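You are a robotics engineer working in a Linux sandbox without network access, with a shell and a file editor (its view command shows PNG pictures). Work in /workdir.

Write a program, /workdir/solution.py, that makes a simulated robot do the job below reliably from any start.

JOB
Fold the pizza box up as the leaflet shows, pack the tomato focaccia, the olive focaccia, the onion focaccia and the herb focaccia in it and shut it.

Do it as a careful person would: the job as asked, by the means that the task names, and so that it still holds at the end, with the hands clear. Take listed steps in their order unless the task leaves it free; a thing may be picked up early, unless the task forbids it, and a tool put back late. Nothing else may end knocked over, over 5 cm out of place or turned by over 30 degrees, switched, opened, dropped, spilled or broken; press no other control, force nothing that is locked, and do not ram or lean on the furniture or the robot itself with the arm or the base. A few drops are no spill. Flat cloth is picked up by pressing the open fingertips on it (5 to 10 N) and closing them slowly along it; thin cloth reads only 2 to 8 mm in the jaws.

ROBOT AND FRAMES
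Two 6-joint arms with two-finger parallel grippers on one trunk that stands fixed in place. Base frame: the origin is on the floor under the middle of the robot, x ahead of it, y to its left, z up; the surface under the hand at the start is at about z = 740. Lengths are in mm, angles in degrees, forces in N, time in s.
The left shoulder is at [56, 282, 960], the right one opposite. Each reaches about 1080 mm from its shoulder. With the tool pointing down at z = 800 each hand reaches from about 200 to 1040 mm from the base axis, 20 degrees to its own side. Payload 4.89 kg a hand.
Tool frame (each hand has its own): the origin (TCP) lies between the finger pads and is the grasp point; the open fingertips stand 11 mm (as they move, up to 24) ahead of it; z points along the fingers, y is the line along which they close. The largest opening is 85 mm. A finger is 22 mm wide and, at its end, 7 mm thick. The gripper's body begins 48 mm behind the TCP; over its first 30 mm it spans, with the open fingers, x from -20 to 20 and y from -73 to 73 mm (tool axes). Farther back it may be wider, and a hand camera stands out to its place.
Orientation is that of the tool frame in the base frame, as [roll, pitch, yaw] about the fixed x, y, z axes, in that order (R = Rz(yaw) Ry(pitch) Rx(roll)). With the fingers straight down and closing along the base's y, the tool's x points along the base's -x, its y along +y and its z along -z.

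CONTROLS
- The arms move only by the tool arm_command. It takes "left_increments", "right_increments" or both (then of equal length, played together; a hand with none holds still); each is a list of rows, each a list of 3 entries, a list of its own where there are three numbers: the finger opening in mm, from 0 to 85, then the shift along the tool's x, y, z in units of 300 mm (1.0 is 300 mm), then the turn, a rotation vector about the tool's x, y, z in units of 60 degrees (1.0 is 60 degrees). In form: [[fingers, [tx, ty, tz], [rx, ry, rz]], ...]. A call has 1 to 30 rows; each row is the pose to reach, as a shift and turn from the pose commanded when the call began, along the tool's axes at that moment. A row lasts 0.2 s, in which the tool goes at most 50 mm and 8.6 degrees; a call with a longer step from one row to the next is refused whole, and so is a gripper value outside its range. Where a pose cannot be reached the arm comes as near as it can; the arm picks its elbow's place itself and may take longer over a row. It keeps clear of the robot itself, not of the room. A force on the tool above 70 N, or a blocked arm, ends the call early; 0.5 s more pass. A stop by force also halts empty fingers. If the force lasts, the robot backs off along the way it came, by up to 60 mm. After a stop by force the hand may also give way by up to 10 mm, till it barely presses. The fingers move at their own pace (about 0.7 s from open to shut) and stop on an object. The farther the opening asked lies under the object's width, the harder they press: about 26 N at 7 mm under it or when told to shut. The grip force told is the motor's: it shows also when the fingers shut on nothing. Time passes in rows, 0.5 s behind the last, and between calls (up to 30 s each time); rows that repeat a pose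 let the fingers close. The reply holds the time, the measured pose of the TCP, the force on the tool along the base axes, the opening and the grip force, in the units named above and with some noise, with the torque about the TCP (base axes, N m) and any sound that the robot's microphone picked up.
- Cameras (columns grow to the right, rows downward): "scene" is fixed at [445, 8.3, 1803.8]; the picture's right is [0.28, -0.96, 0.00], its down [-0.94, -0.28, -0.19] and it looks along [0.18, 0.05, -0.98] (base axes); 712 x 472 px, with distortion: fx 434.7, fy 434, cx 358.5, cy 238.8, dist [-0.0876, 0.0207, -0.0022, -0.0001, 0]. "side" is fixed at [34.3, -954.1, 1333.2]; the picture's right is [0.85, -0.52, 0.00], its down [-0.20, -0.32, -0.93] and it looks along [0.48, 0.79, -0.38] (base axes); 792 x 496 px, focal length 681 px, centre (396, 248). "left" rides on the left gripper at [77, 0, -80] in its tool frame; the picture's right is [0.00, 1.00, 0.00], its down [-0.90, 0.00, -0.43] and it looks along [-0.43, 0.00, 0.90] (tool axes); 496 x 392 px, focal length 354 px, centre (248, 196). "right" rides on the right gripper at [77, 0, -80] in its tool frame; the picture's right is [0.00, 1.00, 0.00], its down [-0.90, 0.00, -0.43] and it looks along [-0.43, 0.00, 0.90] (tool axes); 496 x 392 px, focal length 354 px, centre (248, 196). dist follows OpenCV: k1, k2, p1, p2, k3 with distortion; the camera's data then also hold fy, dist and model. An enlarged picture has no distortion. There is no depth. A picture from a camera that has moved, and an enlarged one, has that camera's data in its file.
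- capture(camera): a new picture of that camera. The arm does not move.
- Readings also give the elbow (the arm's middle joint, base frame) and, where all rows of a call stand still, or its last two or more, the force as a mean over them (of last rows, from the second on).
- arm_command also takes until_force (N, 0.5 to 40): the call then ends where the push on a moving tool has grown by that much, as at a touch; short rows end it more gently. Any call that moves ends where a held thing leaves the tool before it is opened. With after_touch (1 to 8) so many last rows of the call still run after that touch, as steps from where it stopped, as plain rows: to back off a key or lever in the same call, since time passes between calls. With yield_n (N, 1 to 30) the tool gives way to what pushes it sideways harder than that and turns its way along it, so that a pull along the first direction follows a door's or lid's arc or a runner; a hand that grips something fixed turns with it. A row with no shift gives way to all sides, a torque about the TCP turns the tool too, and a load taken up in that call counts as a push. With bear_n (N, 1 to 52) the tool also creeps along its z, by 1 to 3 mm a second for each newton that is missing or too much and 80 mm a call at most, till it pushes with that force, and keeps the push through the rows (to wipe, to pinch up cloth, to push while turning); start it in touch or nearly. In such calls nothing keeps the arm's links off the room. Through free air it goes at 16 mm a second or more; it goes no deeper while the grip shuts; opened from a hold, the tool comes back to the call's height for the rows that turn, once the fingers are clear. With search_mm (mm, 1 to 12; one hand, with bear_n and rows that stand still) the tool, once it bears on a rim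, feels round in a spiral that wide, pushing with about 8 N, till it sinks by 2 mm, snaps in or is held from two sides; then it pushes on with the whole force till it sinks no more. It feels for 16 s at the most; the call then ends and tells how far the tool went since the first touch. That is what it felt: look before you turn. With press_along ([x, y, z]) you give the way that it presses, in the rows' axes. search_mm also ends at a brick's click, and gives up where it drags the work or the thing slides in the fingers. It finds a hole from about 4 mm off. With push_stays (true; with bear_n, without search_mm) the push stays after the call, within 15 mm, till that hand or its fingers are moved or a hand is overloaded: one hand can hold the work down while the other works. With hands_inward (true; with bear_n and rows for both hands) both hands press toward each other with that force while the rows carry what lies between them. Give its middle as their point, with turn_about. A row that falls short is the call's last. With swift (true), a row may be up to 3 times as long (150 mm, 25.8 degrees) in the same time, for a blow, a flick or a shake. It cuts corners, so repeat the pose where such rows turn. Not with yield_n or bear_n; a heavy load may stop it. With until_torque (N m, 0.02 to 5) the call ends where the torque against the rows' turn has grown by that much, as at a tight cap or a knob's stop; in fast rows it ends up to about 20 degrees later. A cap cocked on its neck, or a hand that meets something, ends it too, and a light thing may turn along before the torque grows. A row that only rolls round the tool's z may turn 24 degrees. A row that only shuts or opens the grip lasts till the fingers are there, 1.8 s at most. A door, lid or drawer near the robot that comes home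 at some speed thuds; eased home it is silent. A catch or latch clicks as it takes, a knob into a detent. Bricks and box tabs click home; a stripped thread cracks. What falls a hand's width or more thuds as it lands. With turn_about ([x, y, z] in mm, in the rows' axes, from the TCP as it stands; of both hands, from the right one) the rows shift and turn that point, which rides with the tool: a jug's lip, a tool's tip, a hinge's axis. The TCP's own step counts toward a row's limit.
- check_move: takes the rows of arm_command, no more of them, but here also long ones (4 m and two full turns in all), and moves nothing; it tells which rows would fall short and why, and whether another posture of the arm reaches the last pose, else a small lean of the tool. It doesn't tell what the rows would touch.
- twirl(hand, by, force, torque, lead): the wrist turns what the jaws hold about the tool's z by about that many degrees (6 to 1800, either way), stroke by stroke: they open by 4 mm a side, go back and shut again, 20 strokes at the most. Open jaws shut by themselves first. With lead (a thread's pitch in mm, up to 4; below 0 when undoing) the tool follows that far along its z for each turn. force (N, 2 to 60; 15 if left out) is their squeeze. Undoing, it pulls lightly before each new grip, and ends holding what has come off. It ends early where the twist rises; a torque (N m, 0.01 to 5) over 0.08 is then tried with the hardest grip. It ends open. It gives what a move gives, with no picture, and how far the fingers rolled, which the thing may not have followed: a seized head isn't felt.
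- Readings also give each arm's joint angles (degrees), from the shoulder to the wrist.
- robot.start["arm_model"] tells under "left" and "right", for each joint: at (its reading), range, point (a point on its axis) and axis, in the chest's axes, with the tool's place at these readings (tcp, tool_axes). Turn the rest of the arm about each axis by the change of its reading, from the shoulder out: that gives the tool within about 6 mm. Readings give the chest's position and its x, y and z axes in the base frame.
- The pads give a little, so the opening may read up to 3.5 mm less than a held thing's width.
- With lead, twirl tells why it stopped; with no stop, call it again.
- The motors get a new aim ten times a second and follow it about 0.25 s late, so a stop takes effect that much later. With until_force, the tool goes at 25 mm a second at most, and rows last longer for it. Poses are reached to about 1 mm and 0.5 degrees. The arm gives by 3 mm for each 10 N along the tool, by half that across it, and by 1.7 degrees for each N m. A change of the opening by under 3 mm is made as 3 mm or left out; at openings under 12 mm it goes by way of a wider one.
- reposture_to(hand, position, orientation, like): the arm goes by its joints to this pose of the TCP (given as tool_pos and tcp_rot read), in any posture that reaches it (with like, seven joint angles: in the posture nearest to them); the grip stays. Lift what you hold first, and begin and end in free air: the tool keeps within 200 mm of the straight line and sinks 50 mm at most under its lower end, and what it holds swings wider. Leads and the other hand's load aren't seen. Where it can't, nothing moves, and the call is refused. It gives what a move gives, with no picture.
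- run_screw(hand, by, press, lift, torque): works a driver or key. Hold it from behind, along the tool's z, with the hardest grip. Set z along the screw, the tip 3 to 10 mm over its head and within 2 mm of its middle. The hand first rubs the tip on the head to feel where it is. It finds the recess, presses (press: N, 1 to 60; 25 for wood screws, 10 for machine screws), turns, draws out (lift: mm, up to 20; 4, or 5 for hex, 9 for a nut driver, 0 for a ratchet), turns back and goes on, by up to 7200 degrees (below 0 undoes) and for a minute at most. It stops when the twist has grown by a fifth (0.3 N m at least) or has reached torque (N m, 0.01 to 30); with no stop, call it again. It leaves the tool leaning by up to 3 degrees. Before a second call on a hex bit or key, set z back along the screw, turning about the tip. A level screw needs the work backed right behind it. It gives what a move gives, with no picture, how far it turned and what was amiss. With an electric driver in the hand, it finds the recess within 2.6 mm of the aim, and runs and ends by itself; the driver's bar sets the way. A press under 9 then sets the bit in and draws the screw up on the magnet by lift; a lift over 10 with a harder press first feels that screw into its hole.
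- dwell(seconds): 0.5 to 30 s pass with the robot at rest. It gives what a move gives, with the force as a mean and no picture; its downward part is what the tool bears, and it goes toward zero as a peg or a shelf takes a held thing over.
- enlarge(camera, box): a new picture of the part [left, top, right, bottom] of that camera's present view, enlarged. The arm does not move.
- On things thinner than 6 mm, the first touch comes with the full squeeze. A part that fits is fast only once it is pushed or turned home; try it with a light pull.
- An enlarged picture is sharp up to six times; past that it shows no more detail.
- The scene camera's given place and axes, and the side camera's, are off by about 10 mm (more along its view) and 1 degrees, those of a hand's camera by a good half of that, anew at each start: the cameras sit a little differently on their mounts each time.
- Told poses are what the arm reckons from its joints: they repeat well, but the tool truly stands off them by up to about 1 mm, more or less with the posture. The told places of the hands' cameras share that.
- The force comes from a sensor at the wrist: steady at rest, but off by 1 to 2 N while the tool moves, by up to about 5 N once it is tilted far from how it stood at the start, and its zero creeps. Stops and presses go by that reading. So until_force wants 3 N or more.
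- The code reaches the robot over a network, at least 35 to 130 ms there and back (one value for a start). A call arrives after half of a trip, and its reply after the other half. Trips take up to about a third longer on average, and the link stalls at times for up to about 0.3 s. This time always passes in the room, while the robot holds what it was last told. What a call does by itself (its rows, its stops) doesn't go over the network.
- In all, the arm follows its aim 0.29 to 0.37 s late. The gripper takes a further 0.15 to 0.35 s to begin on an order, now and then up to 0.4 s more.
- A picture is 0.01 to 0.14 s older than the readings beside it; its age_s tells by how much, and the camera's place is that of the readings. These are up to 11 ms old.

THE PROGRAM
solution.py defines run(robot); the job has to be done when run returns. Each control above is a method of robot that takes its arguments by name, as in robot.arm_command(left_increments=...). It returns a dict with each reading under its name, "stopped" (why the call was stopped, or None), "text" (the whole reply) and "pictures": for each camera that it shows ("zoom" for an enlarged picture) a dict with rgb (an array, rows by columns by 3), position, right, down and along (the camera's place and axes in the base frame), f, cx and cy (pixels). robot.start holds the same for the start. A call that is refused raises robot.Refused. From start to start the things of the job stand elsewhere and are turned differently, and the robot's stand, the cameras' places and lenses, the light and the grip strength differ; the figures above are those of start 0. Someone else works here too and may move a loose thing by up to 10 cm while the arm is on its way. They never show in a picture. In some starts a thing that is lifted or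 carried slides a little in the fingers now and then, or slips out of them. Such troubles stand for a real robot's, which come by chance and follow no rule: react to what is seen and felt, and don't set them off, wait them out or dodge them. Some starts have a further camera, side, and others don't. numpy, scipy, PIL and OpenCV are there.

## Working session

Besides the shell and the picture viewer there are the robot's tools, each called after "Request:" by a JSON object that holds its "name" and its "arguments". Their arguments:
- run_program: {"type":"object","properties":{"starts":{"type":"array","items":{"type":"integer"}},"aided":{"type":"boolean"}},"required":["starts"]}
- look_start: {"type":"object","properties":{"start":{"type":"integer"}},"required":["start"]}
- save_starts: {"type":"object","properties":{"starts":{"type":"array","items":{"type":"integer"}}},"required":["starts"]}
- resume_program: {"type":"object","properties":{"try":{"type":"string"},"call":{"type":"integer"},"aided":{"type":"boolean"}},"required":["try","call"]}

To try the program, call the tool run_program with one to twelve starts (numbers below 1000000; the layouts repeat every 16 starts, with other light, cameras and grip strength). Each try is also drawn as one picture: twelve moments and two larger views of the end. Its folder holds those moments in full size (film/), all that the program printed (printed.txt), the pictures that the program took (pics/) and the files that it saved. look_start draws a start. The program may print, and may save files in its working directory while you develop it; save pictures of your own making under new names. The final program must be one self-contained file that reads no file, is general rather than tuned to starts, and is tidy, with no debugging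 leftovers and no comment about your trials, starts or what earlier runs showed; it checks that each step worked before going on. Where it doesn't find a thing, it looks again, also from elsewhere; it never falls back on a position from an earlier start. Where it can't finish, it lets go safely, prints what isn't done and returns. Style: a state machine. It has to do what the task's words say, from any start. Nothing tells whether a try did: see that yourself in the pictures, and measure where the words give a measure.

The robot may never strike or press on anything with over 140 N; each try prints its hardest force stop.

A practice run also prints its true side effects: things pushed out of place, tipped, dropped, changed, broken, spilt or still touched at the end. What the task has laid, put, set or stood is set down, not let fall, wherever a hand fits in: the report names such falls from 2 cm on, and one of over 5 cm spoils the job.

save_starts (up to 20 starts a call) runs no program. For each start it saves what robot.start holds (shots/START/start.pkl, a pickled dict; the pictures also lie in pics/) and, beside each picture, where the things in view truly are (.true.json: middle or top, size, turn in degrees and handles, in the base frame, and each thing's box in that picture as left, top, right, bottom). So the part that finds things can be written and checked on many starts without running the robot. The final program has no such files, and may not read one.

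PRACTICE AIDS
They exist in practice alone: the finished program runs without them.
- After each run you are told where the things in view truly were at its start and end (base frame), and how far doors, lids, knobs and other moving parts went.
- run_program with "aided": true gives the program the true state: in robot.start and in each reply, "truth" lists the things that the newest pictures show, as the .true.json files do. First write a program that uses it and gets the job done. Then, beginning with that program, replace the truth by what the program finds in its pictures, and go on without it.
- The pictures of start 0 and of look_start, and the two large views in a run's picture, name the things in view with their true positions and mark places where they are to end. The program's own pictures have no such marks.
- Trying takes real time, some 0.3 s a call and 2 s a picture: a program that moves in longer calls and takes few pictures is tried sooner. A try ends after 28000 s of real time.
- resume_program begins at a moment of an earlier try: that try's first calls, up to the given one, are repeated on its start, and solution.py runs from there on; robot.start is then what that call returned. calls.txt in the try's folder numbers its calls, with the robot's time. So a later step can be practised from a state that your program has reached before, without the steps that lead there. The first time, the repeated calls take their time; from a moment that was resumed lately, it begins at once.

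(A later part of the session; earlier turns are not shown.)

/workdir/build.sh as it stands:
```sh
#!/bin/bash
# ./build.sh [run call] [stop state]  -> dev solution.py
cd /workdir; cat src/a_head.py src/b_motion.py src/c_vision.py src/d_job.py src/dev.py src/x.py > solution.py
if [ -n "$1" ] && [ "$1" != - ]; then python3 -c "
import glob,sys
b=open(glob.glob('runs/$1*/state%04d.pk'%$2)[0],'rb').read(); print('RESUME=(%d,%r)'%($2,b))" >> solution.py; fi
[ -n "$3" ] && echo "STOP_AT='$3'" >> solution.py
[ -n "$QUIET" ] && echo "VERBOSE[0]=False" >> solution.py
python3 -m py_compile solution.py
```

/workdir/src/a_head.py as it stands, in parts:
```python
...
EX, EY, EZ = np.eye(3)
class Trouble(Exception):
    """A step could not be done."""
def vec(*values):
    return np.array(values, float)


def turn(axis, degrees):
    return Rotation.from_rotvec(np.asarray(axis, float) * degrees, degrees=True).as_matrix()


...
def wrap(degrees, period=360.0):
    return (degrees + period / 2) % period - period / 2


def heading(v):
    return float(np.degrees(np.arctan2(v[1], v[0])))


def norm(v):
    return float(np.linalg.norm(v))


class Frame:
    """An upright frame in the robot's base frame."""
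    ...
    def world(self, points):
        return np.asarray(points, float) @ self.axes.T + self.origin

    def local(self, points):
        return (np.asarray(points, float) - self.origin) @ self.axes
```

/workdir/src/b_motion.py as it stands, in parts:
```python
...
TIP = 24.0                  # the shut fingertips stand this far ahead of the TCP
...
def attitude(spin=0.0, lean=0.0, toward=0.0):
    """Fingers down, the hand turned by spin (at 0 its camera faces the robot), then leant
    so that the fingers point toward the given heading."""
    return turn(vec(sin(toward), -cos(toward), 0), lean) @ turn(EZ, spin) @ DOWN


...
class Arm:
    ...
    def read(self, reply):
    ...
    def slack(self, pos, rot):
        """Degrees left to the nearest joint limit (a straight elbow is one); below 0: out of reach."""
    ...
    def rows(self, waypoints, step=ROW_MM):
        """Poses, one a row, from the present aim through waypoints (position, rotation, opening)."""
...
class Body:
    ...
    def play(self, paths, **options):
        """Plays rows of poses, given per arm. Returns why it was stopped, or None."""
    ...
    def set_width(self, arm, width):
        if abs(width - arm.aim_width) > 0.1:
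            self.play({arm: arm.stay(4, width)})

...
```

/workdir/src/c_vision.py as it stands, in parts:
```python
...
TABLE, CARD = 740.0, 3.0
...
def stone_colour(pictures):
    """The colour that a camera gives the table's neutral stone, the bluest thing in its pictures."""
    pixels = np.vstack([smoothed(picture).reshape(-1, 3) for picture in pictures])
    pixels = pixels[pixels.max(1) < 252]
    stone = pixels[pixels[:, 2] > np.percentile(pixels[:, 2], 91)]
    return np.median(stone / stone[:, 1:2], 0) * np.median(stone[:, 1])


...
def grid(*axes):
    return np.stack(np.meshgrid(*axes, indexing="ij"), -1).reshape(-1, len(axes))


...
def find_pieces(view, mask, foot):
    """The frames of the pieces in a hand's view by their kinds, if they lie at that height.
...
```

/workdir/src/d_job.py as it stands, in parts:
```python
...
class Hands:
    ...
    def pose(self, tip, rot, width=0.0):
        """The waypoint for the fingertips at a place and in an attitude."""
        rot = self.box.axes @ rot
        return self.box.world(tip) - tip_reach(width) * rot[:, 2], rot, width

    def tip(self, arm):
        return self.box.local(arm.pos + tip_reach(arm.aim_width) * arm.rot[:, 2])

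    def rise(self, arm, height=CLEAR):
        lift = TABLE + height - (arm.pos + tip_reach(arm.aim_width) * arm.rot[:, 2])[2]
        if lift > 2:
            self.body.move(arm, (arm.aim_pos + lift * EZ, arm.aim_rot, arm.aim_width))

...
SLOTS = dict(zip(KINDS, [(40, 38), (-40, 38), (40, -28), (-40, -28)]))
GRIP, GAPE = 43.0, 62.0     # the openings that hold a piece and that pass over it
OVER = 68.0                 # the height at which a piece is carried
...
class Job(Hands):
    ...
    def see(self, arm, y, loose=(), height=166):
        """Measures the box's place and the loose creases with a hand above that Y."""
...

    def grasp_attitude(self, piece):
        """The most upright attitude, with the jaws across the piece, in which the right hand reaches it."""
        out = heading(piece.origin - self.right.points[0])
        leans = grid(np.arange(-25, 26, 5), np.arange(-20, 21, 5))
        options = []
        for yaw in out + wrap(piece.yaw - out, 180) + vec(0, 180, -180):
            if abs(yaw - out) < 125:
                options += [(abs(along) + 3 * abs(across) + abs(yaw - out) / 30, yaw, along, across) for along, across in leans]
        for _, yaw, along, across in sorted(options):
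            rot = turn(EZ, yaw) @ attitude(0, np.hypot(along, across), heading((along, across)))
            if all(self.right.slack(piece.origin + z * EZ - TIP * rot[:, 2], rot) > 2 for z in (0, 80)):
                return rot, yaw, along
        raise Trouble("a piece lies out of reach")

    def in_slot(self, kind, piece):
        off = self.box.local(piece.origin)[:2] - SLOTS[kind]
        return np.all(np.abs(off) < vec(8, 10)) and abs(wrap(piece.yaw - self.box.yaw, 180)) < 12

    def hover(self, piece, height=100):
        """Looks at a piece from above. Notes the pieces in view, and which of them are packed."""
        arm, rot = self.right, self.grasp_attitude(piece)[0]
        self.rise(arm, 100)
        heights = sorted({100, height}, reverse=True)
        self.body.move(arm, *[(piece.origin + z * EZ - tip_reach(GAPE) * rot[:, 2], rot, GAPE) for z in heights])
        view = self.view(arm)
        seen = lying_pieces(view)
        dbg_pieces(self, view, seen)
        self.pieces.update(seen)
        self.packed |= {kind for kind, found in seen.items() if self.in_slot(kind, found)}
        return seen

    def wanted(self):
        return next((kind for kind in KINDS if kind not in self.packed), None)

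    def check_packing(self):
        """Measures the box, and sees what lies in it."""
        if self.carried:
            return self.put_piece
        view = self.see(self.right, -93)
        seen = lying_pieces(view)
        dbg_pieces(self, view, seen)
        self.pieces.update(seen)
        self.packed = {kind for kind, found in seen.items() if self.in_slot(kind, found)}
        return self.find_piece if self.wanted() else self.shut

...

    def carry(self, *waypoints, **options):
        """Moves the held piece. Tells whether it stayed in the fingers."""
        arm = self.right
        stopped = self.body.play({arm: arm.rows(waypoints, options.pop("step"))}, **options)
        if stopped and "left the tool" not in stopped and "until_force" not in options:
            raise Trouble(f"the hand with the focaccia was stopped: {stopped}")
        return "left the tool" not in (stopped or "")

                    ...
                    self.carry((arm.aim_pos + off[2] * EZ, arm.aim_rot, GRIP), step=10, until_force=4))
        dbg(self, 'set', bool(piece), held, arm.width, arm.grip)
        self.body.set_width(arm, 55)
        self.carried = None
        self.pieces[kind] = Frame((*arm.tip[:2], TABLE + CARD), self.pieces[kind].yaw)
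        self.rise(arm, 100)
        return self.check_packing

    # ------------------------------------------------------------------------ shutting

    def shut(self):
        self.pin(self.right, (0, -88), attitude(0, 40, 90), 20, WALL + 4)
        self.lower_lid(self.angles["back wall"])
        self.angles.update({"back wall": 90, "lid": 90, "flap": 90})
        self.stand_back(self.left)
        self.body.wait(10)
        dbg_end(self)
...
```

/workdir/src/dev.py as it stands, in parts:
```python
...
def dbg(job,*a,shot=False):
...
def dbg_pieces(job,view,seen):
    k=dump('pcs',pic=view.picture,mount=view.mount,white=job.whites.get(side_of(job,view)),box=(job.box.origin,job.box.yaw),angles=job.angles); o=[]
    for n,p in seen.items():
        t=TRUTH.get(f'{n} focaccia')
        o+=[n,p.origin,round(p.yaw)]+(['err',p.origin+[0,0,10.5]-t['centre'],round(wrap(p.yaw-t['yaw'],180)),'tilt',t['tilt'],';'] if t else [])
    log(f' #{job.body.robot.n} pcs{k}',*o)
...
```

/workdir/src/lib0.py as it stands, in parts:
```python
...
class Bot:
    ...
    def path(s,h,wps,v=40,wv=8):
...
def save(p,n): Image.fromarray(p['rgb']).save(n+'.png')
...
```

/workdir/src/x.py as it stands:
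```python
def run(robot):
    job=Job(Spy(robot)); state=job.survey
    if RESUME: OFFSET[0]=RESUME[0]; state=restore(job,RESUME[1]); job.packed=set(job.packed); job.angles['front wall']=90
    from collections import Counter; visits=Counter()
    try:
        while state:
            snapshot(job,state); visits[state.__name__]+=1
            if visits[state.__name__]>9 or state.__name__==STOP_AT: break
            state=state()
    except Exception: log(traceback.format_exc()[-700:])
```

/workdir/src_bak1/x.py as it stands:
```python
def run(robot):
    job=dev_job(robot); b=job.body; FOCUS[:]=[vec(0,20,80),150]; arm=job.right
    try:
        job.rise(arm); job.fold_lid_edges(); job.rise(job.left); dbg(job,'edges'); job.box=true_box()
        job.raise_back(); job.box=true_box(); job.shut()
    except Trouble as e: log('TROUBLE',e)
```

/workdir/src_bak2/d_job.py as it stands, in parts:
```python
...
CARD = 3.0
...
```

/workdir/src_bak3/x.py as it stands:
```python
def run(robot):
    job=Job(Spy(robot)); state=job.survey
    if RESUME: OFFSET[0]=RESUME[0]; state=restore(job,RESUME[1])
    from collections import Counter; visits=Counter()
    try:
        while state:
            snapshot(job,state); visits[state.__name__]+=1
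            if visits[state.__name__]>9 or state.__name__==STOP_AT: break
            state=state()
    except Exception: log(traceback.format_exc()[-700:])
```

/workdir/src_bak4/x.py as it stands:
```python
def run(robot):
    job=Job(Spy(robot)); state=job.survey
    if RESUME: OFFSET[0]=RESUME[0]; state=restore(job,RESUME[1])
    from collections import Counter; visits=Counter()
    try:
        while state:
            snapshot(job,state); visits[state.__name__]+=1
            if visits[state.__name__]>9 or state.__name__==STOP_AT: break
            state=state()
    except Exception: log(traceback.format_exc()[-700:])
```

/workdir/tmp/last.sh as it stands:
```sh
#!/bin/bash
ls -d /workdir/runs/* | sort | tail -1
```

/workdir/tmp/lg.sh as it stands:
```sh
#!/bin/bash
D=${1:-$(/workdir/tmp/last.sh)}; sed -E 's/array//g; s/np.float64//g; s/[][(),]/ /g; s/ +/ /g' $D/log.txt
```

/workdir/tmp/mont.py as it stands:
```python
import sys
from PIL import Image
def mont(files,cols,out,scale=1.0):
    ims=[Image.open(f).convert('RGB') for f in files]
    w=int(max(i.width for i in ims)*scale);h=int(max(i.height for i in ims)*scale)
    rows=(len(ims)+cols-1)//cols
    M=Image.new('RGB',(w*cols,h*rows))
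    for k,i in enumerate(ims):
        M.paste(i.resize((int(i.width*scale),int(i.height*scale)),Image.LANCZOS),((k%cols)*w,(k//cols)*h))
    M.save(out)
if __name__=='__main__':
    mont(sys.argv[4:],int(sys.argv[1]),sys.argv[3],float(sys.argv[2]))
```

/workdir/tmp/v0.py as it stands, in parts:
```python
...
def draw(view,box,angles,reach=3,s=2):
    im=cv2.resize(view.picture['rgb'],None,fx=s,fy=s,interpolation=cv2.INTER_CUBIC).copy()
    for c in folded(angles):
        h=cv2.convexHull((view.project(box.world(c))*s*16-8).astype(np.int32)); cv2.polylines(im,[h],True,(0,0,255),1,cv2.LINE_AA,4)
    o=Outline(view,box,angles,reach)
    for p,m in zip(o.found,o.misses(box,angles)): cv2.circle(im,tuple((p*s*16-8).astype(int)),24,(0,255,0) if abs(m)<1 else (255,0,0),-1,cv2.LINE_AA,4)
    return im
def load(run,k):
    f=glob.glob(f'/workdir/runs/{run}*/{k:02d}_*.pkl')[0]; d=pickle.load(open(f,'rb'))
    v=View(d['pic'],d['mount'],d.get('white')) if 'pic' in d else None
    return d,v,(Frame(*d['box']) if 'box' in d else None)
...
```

```bash
cd /workdir; tmp/lg.sh runs/047_start2 | cut -c1-300; tail -45 runs/047_start2/calls.txt | cut -c1-160
```

```text
== find_piece @348 t=668
 #6 pcs0 tomato 763.6 -354.4 750. 155 err -1.4 0.6 0.5 0 tilt 0 ; olive 794.3 -280.5 750. 148 err -0.7 -0.5 0.5 -1 tilt 0 ; herb 871. -140.4 750. 150 err -0. -1.4 0.5 1 tilt 0 ;
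== pick_piece @354 t=680
 #9 pcs1 olive 794.7 -280.1 750. 149 err -0.3 -0.1 0.5 0 tilt 0 ; tomato 763.4 -354.2 750. 155 err -1.6 0.8 0.5 0 tilt 0 ;
 #12 gripped 44.4 2.2 | fS=89 fB=88 BW=36 fF=90 IW=98 WT=80 FW=90 FL=60 nB=86 nS=89 fW=92 nW=90 nF=90 | R 12.9 -451.5 12. F 0.1 -0.2 1. 
== put_piece @361 t=689
 #16 moved? 0.5 0.3 8. 60. 0. | | R 40. 38.1 68.6 F -0.6 -0.5 -0.8 
== put_piece @365 t=695
 TEXT right hand out of reach approached as far as the arm can: row 1 row 1: joint 3 at its end 1 is at the shoulder ; short by 10.0 mm and 1.0 degrees 
 #20 moved? 0.5 0.5 0. 12. 0. | | R 29.3 -14.6 67.4 F -0. -0.2 -1.5 
 #23 pcs2
 #23 set False True 44.4 2.1 | | R 29.4 -14.8 67.9 F 0.3 -0.3 -1.3 
 TEXT right hand out of reach approached as far as the arm can: row 1 row 1: joint 3 at its end 1 is at the shoulder ; short by 10.0 mm and 0.0 degrees 
== check_packing @374 t=702
 TEXT right hand out of reach approached as far as the arm can: row 1 row 1: joint 3 at its end 1 is at the shoulder ; short by 21.0 mm and 0.0 degrees 
 #30 see3 60 0.29 moved -13.3 -24.4 -9.1 err -0. 35.9 -1.4 | 
 #33 see4 189 0.77 moved -18.5 -60.9 -8.4 err 0.4 -1. -0.7 | 
 #36 see5 166 0.88 moved -0.1 0.3 -0.1 err 0.3 -0.7 -0.7 | 
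 #36 pcs6 tomato 785.8 145.2 741.5 2 err -0.2 -1.8 -1. 0 tilt 0 ;
== find_piece @384 t=712
 #39 pcs7 tomato 784.5 146.9 741.5 2 err -1.5 -0.1 -1. 0 tilt 0 ;
== pick_piece @387 t=716
 #42 pcs8 tomato 785.8 146.9 741.5 2 err -0.2 -0.1 -1. 0 tilt 0 ;
 STOP stopped in row 2 right hand : the force on the tool changed by as much as was asked; the commanded pose now l
Traceback most recent call last :
 File "solution.py" line 1411 in run
 state=state 
 File "solution.py" line 1254 in pick_piece
 self.body.move arm low rot GAPE step=10 until_force=4 
 ~~~~~~~~~~~~~~^^^^^^^^^^^^^^^^^^^^^^^^^^^^^^^^^^^^^^^^^^^^^^^
 File "solution.py" line 250 in move
 raise Trouble f"the {arm.side} hand was stopped: {stopped}" 
<run_path>.Trouble: the right hand was stopped: stopped in row 2 right hand : the force on the tool changed by as much as was asked; the commanded pose now lies on the row's line as far along as the tool got

348 667.8 s capture
349 669.8 s arm_command
350 673.9 s arm_command
351 674.0 s capture
352 678.0 s arm_command
353 679.8 s arm_command
354 680.0 s capture
355 681.8 s arm_command
356 682.8 s arm_command
357 682.9 s capture
358 684.0 s arm_command
359 686.2 s arm_command
360 688.8 s arm_command
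361 688.9 s capture
362 690.5 s arm_command
363 694.7 s arm_command
364 694.8 s capture
365 695.0 s capture
366 696.0 s arm_command
367 697.0 s arm_command
368 697.1 s capture
369 697.3 s capture
370 698.3 s arm_command
371 698.5 s capture
372 698.6 s capture
373 700.6 s arm_command
374 701.6 s arm_command
375 702.6 s arm_command
376 706.2 s arm_command
377 707.2 s arm_command
378 707.3 s capture
379 708.5 s arm_command
380 709.4 s arm_command
381 709.6 s capture
382 710.9 s arm_command
383 711.9 s arm_command
384 712.1 s capture
385 715.5 s arm_command
386 716.4 s arm_command
387 716.5 s capture
388 717.8 s arm_command
389 718.8 s arm_command
390 718.9 s capture
391 719.9 s arm_command
392 721.3 s arm_command
```

```bash
cd /workdir && python3 - <<'E'
exec(open('/workdir/tmp/v0.py').read())
d,v,b=load('047_start2',2)
im=v.picture['rgb'].copy(); m=v.shaded_bread
e=m^ndimage.binary_erosion(m); im[e]=(0,0,255); Image.fromarray(im).save('tmp/a.png')
print(v.picture['position'],v.picture.get('age_s'),d['truth']['tomato focaccia'])
print(find_pieces(v,v.shaded_bread,808))
E
ls runs/047_start2/pics | tail -30 | tr '\n' ' '; python3 tmp/mont.py 2 1.0 tmp/m.png tmp/a.png $(ls runs/047_start2/pics/*scene.png | tail -2 | head -1)
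```

```text
[708.  143.3 908.9] 0.042 {'name': 'tomato focaccia', 'centre': [786.0, 147.0, 816.0], 'size': [68.0, 48.0, 21.0], 'yaw': 2.0, 'tilt': 0, 'foot_top_z': [806.0, 827.0]}
{}
402_scene.json 402_scene.png 405_right.json 405_right.png 408_right.json 408_right.png 412_side.json 412_side.png 415_scene.json 415_scene.png 416_side.json 416_side.png 419_scene.json 419_scene.png 420_side.json 420_side.png 422_right.json 422_right.png 423_side.json 423_side.png 429_right.json 429_right.png 432_right.json 432_right.png 435_right.json 435_right.png 438_right.json 438_right.png 441_right.json 441_right.png 
```

View /workdir/tmp/m.png

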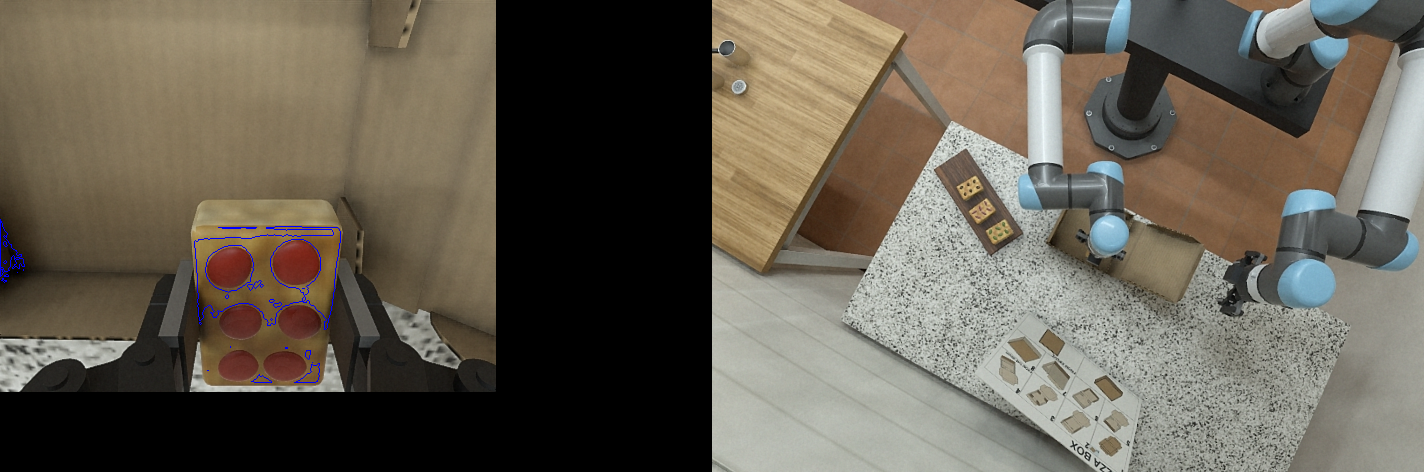

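```bash
cd /workdir && python3 - <<'E'
p='src/d_job.py'; s=open(p).read()
a=s.index('    def grasp_attitude(self, piece):'); b=s.index('    def hover(self')
s=s[:a]+'''    def grasp_attitude(self, piece):
        """The most upright attitude, with the jaws across the piece, in which the right hand
        reaches both the piece and its slot."""
        def reaches(place, rot):
            return all(self.right.slack(place + z * EZ - TIP * rot[:, 2], rot) > 2 for z in (0, 80))

        slot, out = self.box.world(vec(*SLOTS[self.wanted()], 0)), heading(piece.origin - self.right.points[0])
        leans = [along for along in range(-25, 26, 5) if reaches(slot, self.box.axes @ attitude(0, along, 0))]
        yaws = [yaw for yaw in out + wrap(piece.yaw - out, 180) + vec(0, 180, -180) if abs(yaw - out) < 125]
        options = grid(yaws, leans, np.arange(-20, 21, 5))
        for yaw, along, across in sorted(options, key=lambda option: np.abs(option - out * EX) @ vec(1 / 30, 1, 3)):
            rot = turn(EZ, yaw) @ attitude(0, np.hypot(along, across), heading((along, across)))
            if reaches(piece.origin, rot):
                return rot, yaw, along
        raise Trouble("a piece or its place lies out of reach")

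    def in_slot(self, kind, piece):
        """Whether a piece lies within its own quarter of the box."""
        corners = self.box.local(piece.world(grid([-33, 33], [-23, 23], [0])))[:, :2]
        outward = (corners - vec(0, 5)) * np.sign(SLOTS[kind])
        return bool(np.all((outward > vec(-1, 2)) & (outward < 83)))

'''+s[b:]
a=s.index('    def carry(self'); b=s.index('    # ------------------------------------------------------------------------ shutting')
s=s[:a]+'''    def carry(self, waypoint, step, **options):
        """Moves the held piece. Tells whether it stayed in the fingers."""
        stopped = self.body.play({self.right: self.right.rows([waypoint], step)}, **options) or ""
        if "left the tool" in stopped:
            return False
        if stopped and norm(waypoint[0] - self.right.pos) > 12:
            raise Trouble(f"the hand with the focaccia was stopped: {stopped}")
        return True

    def held_place(self):
        """Where the carried piece is, as it may have slid along the fingers; None if they are empty."""
        arm, view = self.right, self.view(self.right)
        expected = arm.pos + self.box.axes @ self.carried[0]
        seen = find_pieces(view, view.shaded_bread, expected[2])
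        dbg_pieces(self, view, seen)
        piece = seen.get(self.wanted())
        if piece and norm(piece.origin - expected) < 22:
            return piece.origin
        return expected if arm.grip > 1 or arm.width > GRIP + 0.6 else None

    def put_piece(self):
        arm, kind = self.right, self.wanted()
        rot, slot = attitude(0, self.carried[1], 0), vec(*SLOTS[kind], CARD)
        held = (self.carry((arm.aim_pos + (OVER - self.tip(arm)[2]) * EZ, arm.aim_rot, GRIP), 15)
                and self.carry(self.pose(vec(*slot[:2], OVER), rot, GRIP), 30))
        place = self.held_place() if held else None
        if place is not None:
            off = self.box.axes @ ((slot - self.box.local(place)) * vec(1, 0, 1))
            goal = arm.aim_pos + off
            if self.carry((goal - off[2] * EZ, arm.aim_rot, GRIP), 10):
                self.carry((goal, arm.aim_rot, GRIP), 10, until_force=4)
        dbg(self, 'set', place is not None, held, arm.width, arm.grip)
        self.body.set_width(arm, 55)
        self.carried = None
        self.pieces[kind] = Frame((*arm.tip[:2], TABLE + CARD), self.box.yaw)
        self.rise(arm, 100)
        return self.check_packing

'''+s[b:]
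s=s.replace('''        if self.carried:
            return self.put_piece
        view = self.see(self.right, -93)
''','''        view = self.see(self.right, -93)
''')
open(p,'w').write(s)
E
python3 - <<'E'
exec(open('/workdir/tmp/v0.py').read())
d,v,b=load('043_start2',17); print(stone_colour([load('043_start2',k)[1].picture for k in (14,17,19)]))
E
sed -i "s/job.angles\['front wall'\]=90/job.angles['front wall']=90; job.whites={'right':stone_colour([job.body.look('right')])}/" src/x.py; ./build.sh 043_start2 348 && echo ok
```

```text
[221.8 225.3 218.6]
ok
```

Request:
{"name": "resume_program", "arguments": {"try": "043_start2", "call": 348, "aided": true}}

```text
start 2: the program ran to its end; ended at 715 s after 37 calls; force stops 0; side effects: none; picture: runs/048_start2/film.png
truly, at the start (base frame, mm): pizza box middle [837.0, 134.0, 741.0], turned 15.0 degrees; tomato focaccia middle [765.0, -355.0, 760.0], turned -25.0 degrees; pizza box inside top [836.0, 135.0, 743.0], turned 15.0 degrees; olive focaccia middle [795.0, -280.0, 760.0], turned -31.0 degrees; onion focaccia middle [840.0, -214.0, 760.0], turned -25.0 degrees; herb focaccia middle [871.0, -139.0, 760.0], turned -31.0 degrees; pizza box left back ear middle [695.0, 221.0, 741.0], turned to 0.0 degrees (shut 90.0, open 0.0); pizza box left side middle [725.0, 104.0, 741.0], turned to 0.0 degrees (shut 90.0, open 0.0); pizza box back wall middle [806.0, 250.0, 741.0], turned to -0.0 degrees (shut 90.0, open 0.0); pizza box left lid wing middle [674.0, 339.0, 741.0], turned to 0.0 degrees (shut 90.0, open 0.0); pizza box left front ear middle [756.0, -14.0, 741.0], turned to -0.0 degrees (shut 90.0, open 0.0); pizza box lid middle [777.0, 362.0, 741.0], turned to 0.0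 degrees (shut 90.0, open 0.0); pizza box front wall middle [867.0, 17.0, 741.0], turned to -0.0 degrees (shut 90.0, open 0.0); focaccia board middle [818.0, -247.0, 745.0], turned -28.0 degrees; pizza box wall top middle [874.0, -10.0, 741.0], turned to -0.0 degrees (shut 90.0, open 0.0); pizza box right back ear middle [918.0, 279.0, 741.0], turned to 0.0 degrees (shut 90.0, open 0.0)
truly, at the end (base frame, mm): pizza box middle [744.0, 95.0, 741.0], turned 1.0 degrees; tomato focaccia middle [786.0, 135.0, 753.0], turned 1.0 degrees; pizza box inside top [744.0, 97.0, 743.0], turned 1.0 degrees; olive focaccia middle [795.0, -280.0, 760.0], turned -31.0 degrees; onion focaccia middle [840.0, -214.0, 760.0], turned -25.0 degrees; herb focaccia middle [871.0, -139.0, 760.0], turned -31.0 degrees; pizza box lid flap middle [741.0, 379.0, 893.0], turned to 60.5 degrees (shut 90.0, open 0.0); pizza box wall top middle [745.0, 1.0, 790.0], turned to 80.5 degrees (shut 90.0, open 0.0); pizza box inner wall middle [745.0, 5.0, 767.0], turned to 98.5 degrees (shut 90.0, open 0.0); pizza box front wall middle [745.0, -2.0, 766.0], turned to 89.5 degrees (shut 90.0, open 0.0); pizza box lid middle [742.0, 306.0, 822.0], turned to -0.8 degrees (shut 90.0, open 0.0); pizza box right side middle [836.0, 96.0, 766.0], turned to 88.7 degrees (shut 90.0, open 0.0); pizza box left side middle [652.0, 94.0, 766.0], turned to 88.7 degrees (shut 90.0, open 0.0); pizza box right lid wing middle [828.0, 299.0, 839.0], turned to 91.9 degrees (shut 90.0, open 0.0); pizza box left lid wing middle [655.0, 297.0, 839.0], turned to 89.6 degrees (shut 90.0, open 0.0); pizza box right back ear middle [808.0, 190.0, 766.0], turned to 88.1 degrees (shut 90.0, open 0.0)
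truly, parts that move: pizza box left back ear turns from 90 (shut) to 0 (open) degrees: 0 at the start, 0 to 85.7 on the way, 85.7 at the end; pizza box left side turns from 90 (shut) to 0 (open) degrees: 0 at the start, 0 to 88.7 on the way, 88.7 at the end; pizza box back wall turns from 90 (shut) to 0 (open) degrees: -0 at the start, -0 to 35.6 on the way, 35.6 at the end; pizza box left lid wing turns from 90 (shut) to 0 (open) degrees: 0 at the start, 0 to 89.6 on the way, 89.6 at the end; pizza box left front ear turns from 90 (shut) to 0 (open) degrees: -0 at the start, -0 to -0 on the way, -0 at the end; pizza box lid turns from 90 (shut) to 0 (open) degrees: 0 at the start, -0.8 to 0 on the way, -0.8 at the end; pizza box front wall turns from 90 (shut) to 0 (open) degrees: -0 at the start, -0 to 89.5 on the way, 89.5 at the end; pizza box wall top turns from 90 (shut) to 0 (open) degrees: -0 at the start, -0 to 80.5 on the way, 80.5 at the end
```

```bash
cd /workdir && tmp/lg.sh runs/048_start2 | cut -c1-300
```

```text
== find_piece @349 t=668
 #7 pcs0 tomato 764.4 -354.1 750. 154 err -0.6 0.9 0.5 -1 tilt 0 ;
== pick_piece @355 t=678
 #10 pcs1 tomato 764.3 -354.4 750. 154 err -0.7 0.6 0.5 -1 tilt 0 ;
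 #13 gripped 44.4 2.4 | fS=89 fB=88 BW=36 IW=98 WT=80 FL=60 nB=86 nS=89 fW=92 nW=90 | R 13.7 -451.9 13.2 F -0.2 -0.8 0.8 
== put_piece @362 t=688
 #18 pcs2
 #20 set True True 44.4 2.5 | | R 41.2 37.8 6. F -0.3 -0.3 1.4 
== check_packing @371 t=703
 #27 see3 45 0.28 moved 1. 15.8 -0.2 err 2.3 17.8 -0.5 | FW=90
 #30 see4 11 0.07 moved -24.3 3.9 -0.3 err -22.9 5.6 -0.6 | 
 #33 see5 7 0.04 moved -21. 6.7 17.0 err -19.7 8.4 16.7 | 
 #37 see6 34 0.16 moved 1.2 33.3 -0.3 err 2.3 35.3 -0.6 | 
Traceback most recent call last :
 File "solution.py" line 1415 in run
 state=state 
 File "solution.py" line 1219 in check_packing
 view = self.see self.right -93 
 File "solution.py" line 977 in see
 raise Trouble "the box does not look as it should" 
<run_path>.Trouble: the box does not look as it should
```

```bash
cd /workdir && sed -i "s/stone_colour(\[job.body.look('right')\])/vec(221.8,225.3,218.6)/" src/x.py; ./build.sh 043_start2 348 && echo ok
```

```text
ok
```

Request:
{"name": "resume_program", "arguments": {"try": "043_start2", "call": 348, "aided": true}}

```text
start 2: the program ran to its end; ended at 894 s after 139 calls; force stops 0; side effects: none; picture: runs/049_start2/film.png
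truly, at the start (base frame, mm): pizza box middle [837.0, 134.0, 741.0], turned 15.0 degrees; tomato focaccia middle [765.0, -355.0, 760.0], turned -25.0 degrees; pizza box inside top [836.0, 135.0, 743.0], turned 15.0 degrees; olive focaccia middle [795.0, -280.0, 760.0], turned -31.0 degrees; onion focaccia middle [840.0, -214.0, 760.0], turned -25.0 degrees; herb focaccia middle [871.0, -139.0, 760.0], turned -31.0 degrees; pizza box left back ear middle [695.0, 221.0, 741.0], turned to 0.0 degrees (shut 90.0, open 0.0); pizza box left side middle [725.0, 104.0, 741.0], turned to 0.0 degrees (shut 90.0, open 0.0); pizza box back wall middle [806.0, 250.0, 741.0], turned to -0.0 degrees (shut 90.0, open 0.0); pizza box left lid wing middle [674.0, 339.0, 741.0], turned to 0.0 degrees (shut 90.0, open 0.0); pizza box left front ear middle [756.0, -14.0, 741.0], turned to -0.0 degrees (shut 90.0, open 0.0); pizza box lid middle [777.0, 362.0, 741.0], turned to 0.0 degrees (shut 90.0, open 0.0); pizza box front wall middle [867.0, 17.0, 741.0], turned to -0.0 degrees (shut 90.0, open 0.0); focaccia board middle [818.0, -247.0, 745.0], turned -28.0 degrees; pizza box wall top middle [874.0, -10.0, 741.0], turned to -0.0 degrees (shut 90.0, open 0.0); pizza box right back ear middle [918.0, 279.0, 741.0], turned to 0.0 degrees (shut 90.0, open 0.0)
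truly, at the end (base frame, mm): pizza box middle [744.0, 95.0, 741.0], turned 1.0 degrees; pizza box inside top [744.0, 97.0, 743.0], turned 1.0 degrees; pizza box wall top middle [745.0, 1.0, 790.0], turned to 83.2 degrees (shut 90.0, open 0.0); pizza box front wall middle [745.0, -2.0, 766.0], turned to 89.4 degrees (shut 90.0, open 0.0); pizza box inner wall middle [745.0, 5.0, 767.0], turned to 95.9 degrees (shut 90.0, open 0.0); pizza box lid flap middle [745.0, 10.0, 767.0], turned to 86.3 degrees (shut 90.0, open 0.0); focaccia board middle [818.0, -247.0, 745.0], turned -28.0 degrees; pizza box lid middle [744.0, 102.0, 788.0], turned to 93.4 degrees (shut 90.0, open 0.0); pizza box back wall middle [744.0, 193.0, 766.0], turned to 87.4 degrees (shut 90.0, open 0.0); pizza box left lid wing middle [657.0, 98.0, 769.0], turned to 89.6 degrees (shut 90.0, open 0.0); pizza box left side middle [653.0, 94.0, 766.0], turned to 89.3 degrees (shut 90.0, open 0.0); pizza box right lid wing middle [831.0, 100.0, 769.0], turned to 91.0 degrees (shut 90.0, open 0.0); pizza box right side middle [836.0, 96.0, 766.0], turned to 89.3 degrees (shut 90.0, open 0.0); pizza box left back ear middle [679.0, 188.0, 766.0], turned to 89.5 degrees (shut 90.0, open 0.0); pizza box right back ear middle [808.0, 189.0, 766.0], turned to 89.5 degrees (shut 90.0, open 0.0)
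truly, parts that move: pizza box left back ear turns from 90 (shut) to 0 (open) degrees: 0 at the start, 0 to 90 on the way, 89.5 at the end; pizza box left side turns from 90 (shut) to 0 (open) degrees: 0 at the start, 0 to 89.3 on the way, 89.3 at the end; pizza box back wall turns from 90 (shut) to 0 (open) degrees: -0 at the start, -0 to 90.5 on the way, 87.4 at the end; pizza box left lid wing turns from 90 (shut) to 0 (open) degrees: 0 at the start, 0 to 89.6 on the way, 89.6 at the end; pizza box left front ear turns from 90 (shut) to 0 (open) degrees: -0 at the start, -0 to 89.6 on the way, 89.6 at the end; pizza box lid turns from 90 (shut) to 0 (open) degrees: 0 at the start, -0.8 to 93.4 on the way, 93.4 at the end; pizza box front wall turns from 90 (shut) to 0 (open) degrees: -0 at the start, -0 to 89.5 on the way, 89.4 at the end; pizza box wall top turns from 90 (shut) to 0 (open) degrees: -0 at the start, -0 to 83.2 on the way, 83.2 at the end
```

```bash
cd /workdir && tmp/lg.sh runs/049_start2 | cut -c1-260
```

```text
== find_piece @348 t=668
 #6 pcs0 tomato 763.6 -354.4 750. 155 err -1.4 0.6 0.5 0 tilt 0 ; olive 794.2 -280.4 750. 149 err -0.8 -0.4 0.5 0 tilt 0 ; onion 839.1 -213.5 750. 155 err -0.9 0.5 0.5 0 tilt 0 ; herb 871.7 -140.9 750. 149 err 0.7 -1.9 0.5 0 tilt 0 ;
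== pick_piece @354 t=678
 #9 pcs1 olive 794.4 -279.8 750. 150 err -0.6 0.2 0.5 1 tilt 0 ; tomato 763.3 -354. 750. 155 err -1.7 1. 0.5 0 tilt 0 ;
 #12 gripped 44.4 2.4 | fS=89 fB=88 BW=36 IW=98 WT=80 FL=60 nB=86 nS=89 fW=92 nW=90 | R 12.8 -451.2 13. F -0.2 -0.7 0.2 
== put_piece @361 t=687
 #17 pcs2 tomato 784.8 133.9 804.4 1 err -1.2 -0.1 -0.1 0 tilt 0 ;
 #19 set True True 44.4 2.2 | | R 39.8 37.7 5.9 F -0.3 -0.1 -0.8 
== check_packing @370 t=702
 #26 see3 149 0.84 moved -1.6 -2.6 -0.3 err -0.2 -0.6 -0.7 | FW=90
 #26 pcs4 tomato 786. 134.8 741.5 1 err 0. -0.2 -1. 0 tilt 0 ;
== find_piece @374 t=708
 #29 pcs5 olive 794.6 -280. 750. 149 err -0.4 0. 0.5 0 tilt 0 ; onion 839.1 -213.1 750. 155 err -0.9 0.9 0.5 0 tilt 0 ;
== pick_piece @377 t=713
 #32 pcs6 olive 794.2 -279.4 750. 149 err -0.8 0.6 0.5 0 tilt 0 ; onion 838.8 -212.5 750. 155 err -1.2 1.5 0.5 0 tilt 0 ;
 #35 gripped 44.4 2.1 | | R 48.1 -373.8 11.6 F 0.4 -0.3 1.5 
== put_piece @384 t=722
 #40 pcs7 olive 705.8 131.3 805.5 179 err -0.2 -0.7 -0. -1 tilt 0 ;
 #42 set True True 43.9 2.4 | | R -41.3 38.2 4.6 F -0.6 -0.1 -0.3 
== check_packing @393 t=736
 #49 see8 150 0.88 moved -0.3 0. 0.0 err -0.4 -0.5 -0.6 | 
 #49 pcs9 olive 704.5 131.8 741.5 180 err 0.5 -0.2 -1. 0 tilt 0 ; tomato 786. 134.3 741.5 180 err 0. -0.7 -1. -1 tilt 0 ;
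== find_piece @397 t=742
 #52 pcs10 herb 870. -139. 750. 149 err -1. -0. 0.5 0 tilt 0 ; onion 839.2 -213.2 750. 155 err -0.8 0.8 0.5 0 tilt 0 ;
== pick_piece @400 t=747
 #55 pcs11 herb 869.9 -139.1 750. 149 err -1.1 -0.1 0.5 0 tilt 0 ; onion 839.1 -213.2 750. 155 err -0.9 0.8 0.5 0 tilt 0 ;
 #58 gripped 43.9 2.8 | | R 93.2 -308.2 12. F -0.7 0.4 1.2 
== put_piece @407 t=756
 #63 pcs12 olive 708.6 102.3 806.1 -94 err 4.6 -29.7 63.6 86 tilt 0 ; tomato 750.7 104.5 806.1 0 err -35.3 -30.5 63.6 -1 tilt 0 ; onion 782.7 67.2 806.1 17 err -2.3 1.2 0.6 17 tilt 0 ;
 #65 set True True 43.9 2.8 | | R 41.2 -27.8 5. F -0.3 -0.2 0. 
== check_packing @416 t=769
 #72 see13 153 0.88 moved 0.2 -0.2 -0.0 err -0.2 -0.7 -0.7 | 
 #72 pcs14 onion 786.5 66.7 741.5 1 err 0.5 -0.3 -1. 1 tilt 0 ; tomato 786.2 135.4 741.5 0 err 0.2 0.4 -1. -1 tilt 0 ; olive 704.6 130.3 741.5 1 err 0.6 -1.7 -1. 1 tilt 0 ;
== find_piece @420 t=774
 #75 pcs15 herb 870. -138.7 750. 149 err -1. 0.3 0.5 0 tilt 0 ;
== pick_piece @423 t=780
 #78 pcs16 herb 869.8 -138.7 750. 149 err -1.2 0.3 0.5 0 tilt 0 ;
 #81 gripped 43.9 3.2 | | R 124.7 -233.5 12.1 F 0.1 0.8 0.9 
== put_piece @430 t=788
 #86 pcs17 olive 669.7 102.2 806.8 -5 err -34.3 -29.8 64.3 -5 tilt 0 ; herb 707.3 65.2 806.8 0 err 1.3 -0.8 0.3 0 tilt 0 ;
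 #88 set True True 43.9 3.1 | nF=90 | R -43. -28.1 4.7 F -0. -0.4 0.8 
== check_packing @439 t=802
 #95 see18 150 0.86 moved -0.1 0.1 -0.0 err -0.3 -0.7 -0.7 | 
 #95 pcs19 onion 786.9 66.4 741.5 0 err 0.9 -0.6 -1. 0 tilt 0 ; herb 702.9 65.3 741.5 0 err 0.9 -0.7 -1. 0 tilt 0 ; olive 704.8 132.1 741.5 0 err 0.8 0.1 -1. 0 tilt 0 ; tomato 785.3 126.7 750. 0 err -0.7 -8.3 7.5 -1 tilt 0 ;
== shut @443 t=807
 #102 half | fB=90 BW=90 IW=96 WT=83 nB=90 LID=51 | L 0.1 70.5 75.8 F 1.5 0.9 -0.2 
 #106 low | LID=73 | L 0.4 60. 54.1 F 1.1 1.2 0.3 R -0.7 -150. 80.6 F -0.1 1.2 -0.6 
 #108 tucked | BW=86 FL=101 LID=78 | L 0.4 61.4 54.3 F 0.8 3.5 0.2 R 0.3 -85.3 66.6 F -0.8 -3.9 -0.6 
 #112 entered | FL=97 LID=82 | L 0.3 60.8 47.7 F 2.2 1.4 5.9 R 0.1 -88. 54.3 F -1.3 -2.8 -1.8 
 #117 down | BW=87 FL=91 LID=93 | L -0.1 59.9 30.8 F 1. -0.1 1.6 R 0.2 -159.7 110.7 F -0.3 0.7 -1.3 
 #136 end | FL=86 | R 0.6 -230.1 60.2 F 0.1 -0.1 0.2 
```

```bash
cd /workdir && ls runs/049_start2 | grep -v state | tr '\n' ' '; python3 - <<'E'
exec(open('/workdir/tmp/v0.py').read())
fs=[]
for k in (18,20,21,22):
    d,v,b=load('049_start2',k); Image.fromarray(v.picture['rgb']).save(f'tmp/p{k}.png'); fs.append(f'tmp/p{k}.png')
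    if k>=20: Image.fromarray(draw(v,b,d['angles'],3,1)).save(f'tmp/q{k}.png')
sys.path.insert(0,'tmp'); import mont
mont.mont(fs+['tmp/q20.png','tmp/q21.png'],3,'tmp/m.png',1.0)
E
```

```text
00_pcs.pkl 01_pcs.pkl 02_pcs.pkl 03_see.pkl 04_pcs.pkl 05_pcs.pkl 06_pcs.pkl 07_pcs.pkl 08_see.pkl 09_pcs.pkl 10_pcs.pkl 11_pcs.pkl 12_pcs.pkl 13_see.pkl 14_pcs.pkl 15_pcs.pkl 16_pcs.pkl 17_pcs.pkl 18_see.pkl 19_pcs.pkl 20_end.pkl 21_end.pkl 22_end.pkl calls.txt film film.png log.txt pics printed.txt shot00.png shot01.png shot02.png shot03.png solution.py 
```

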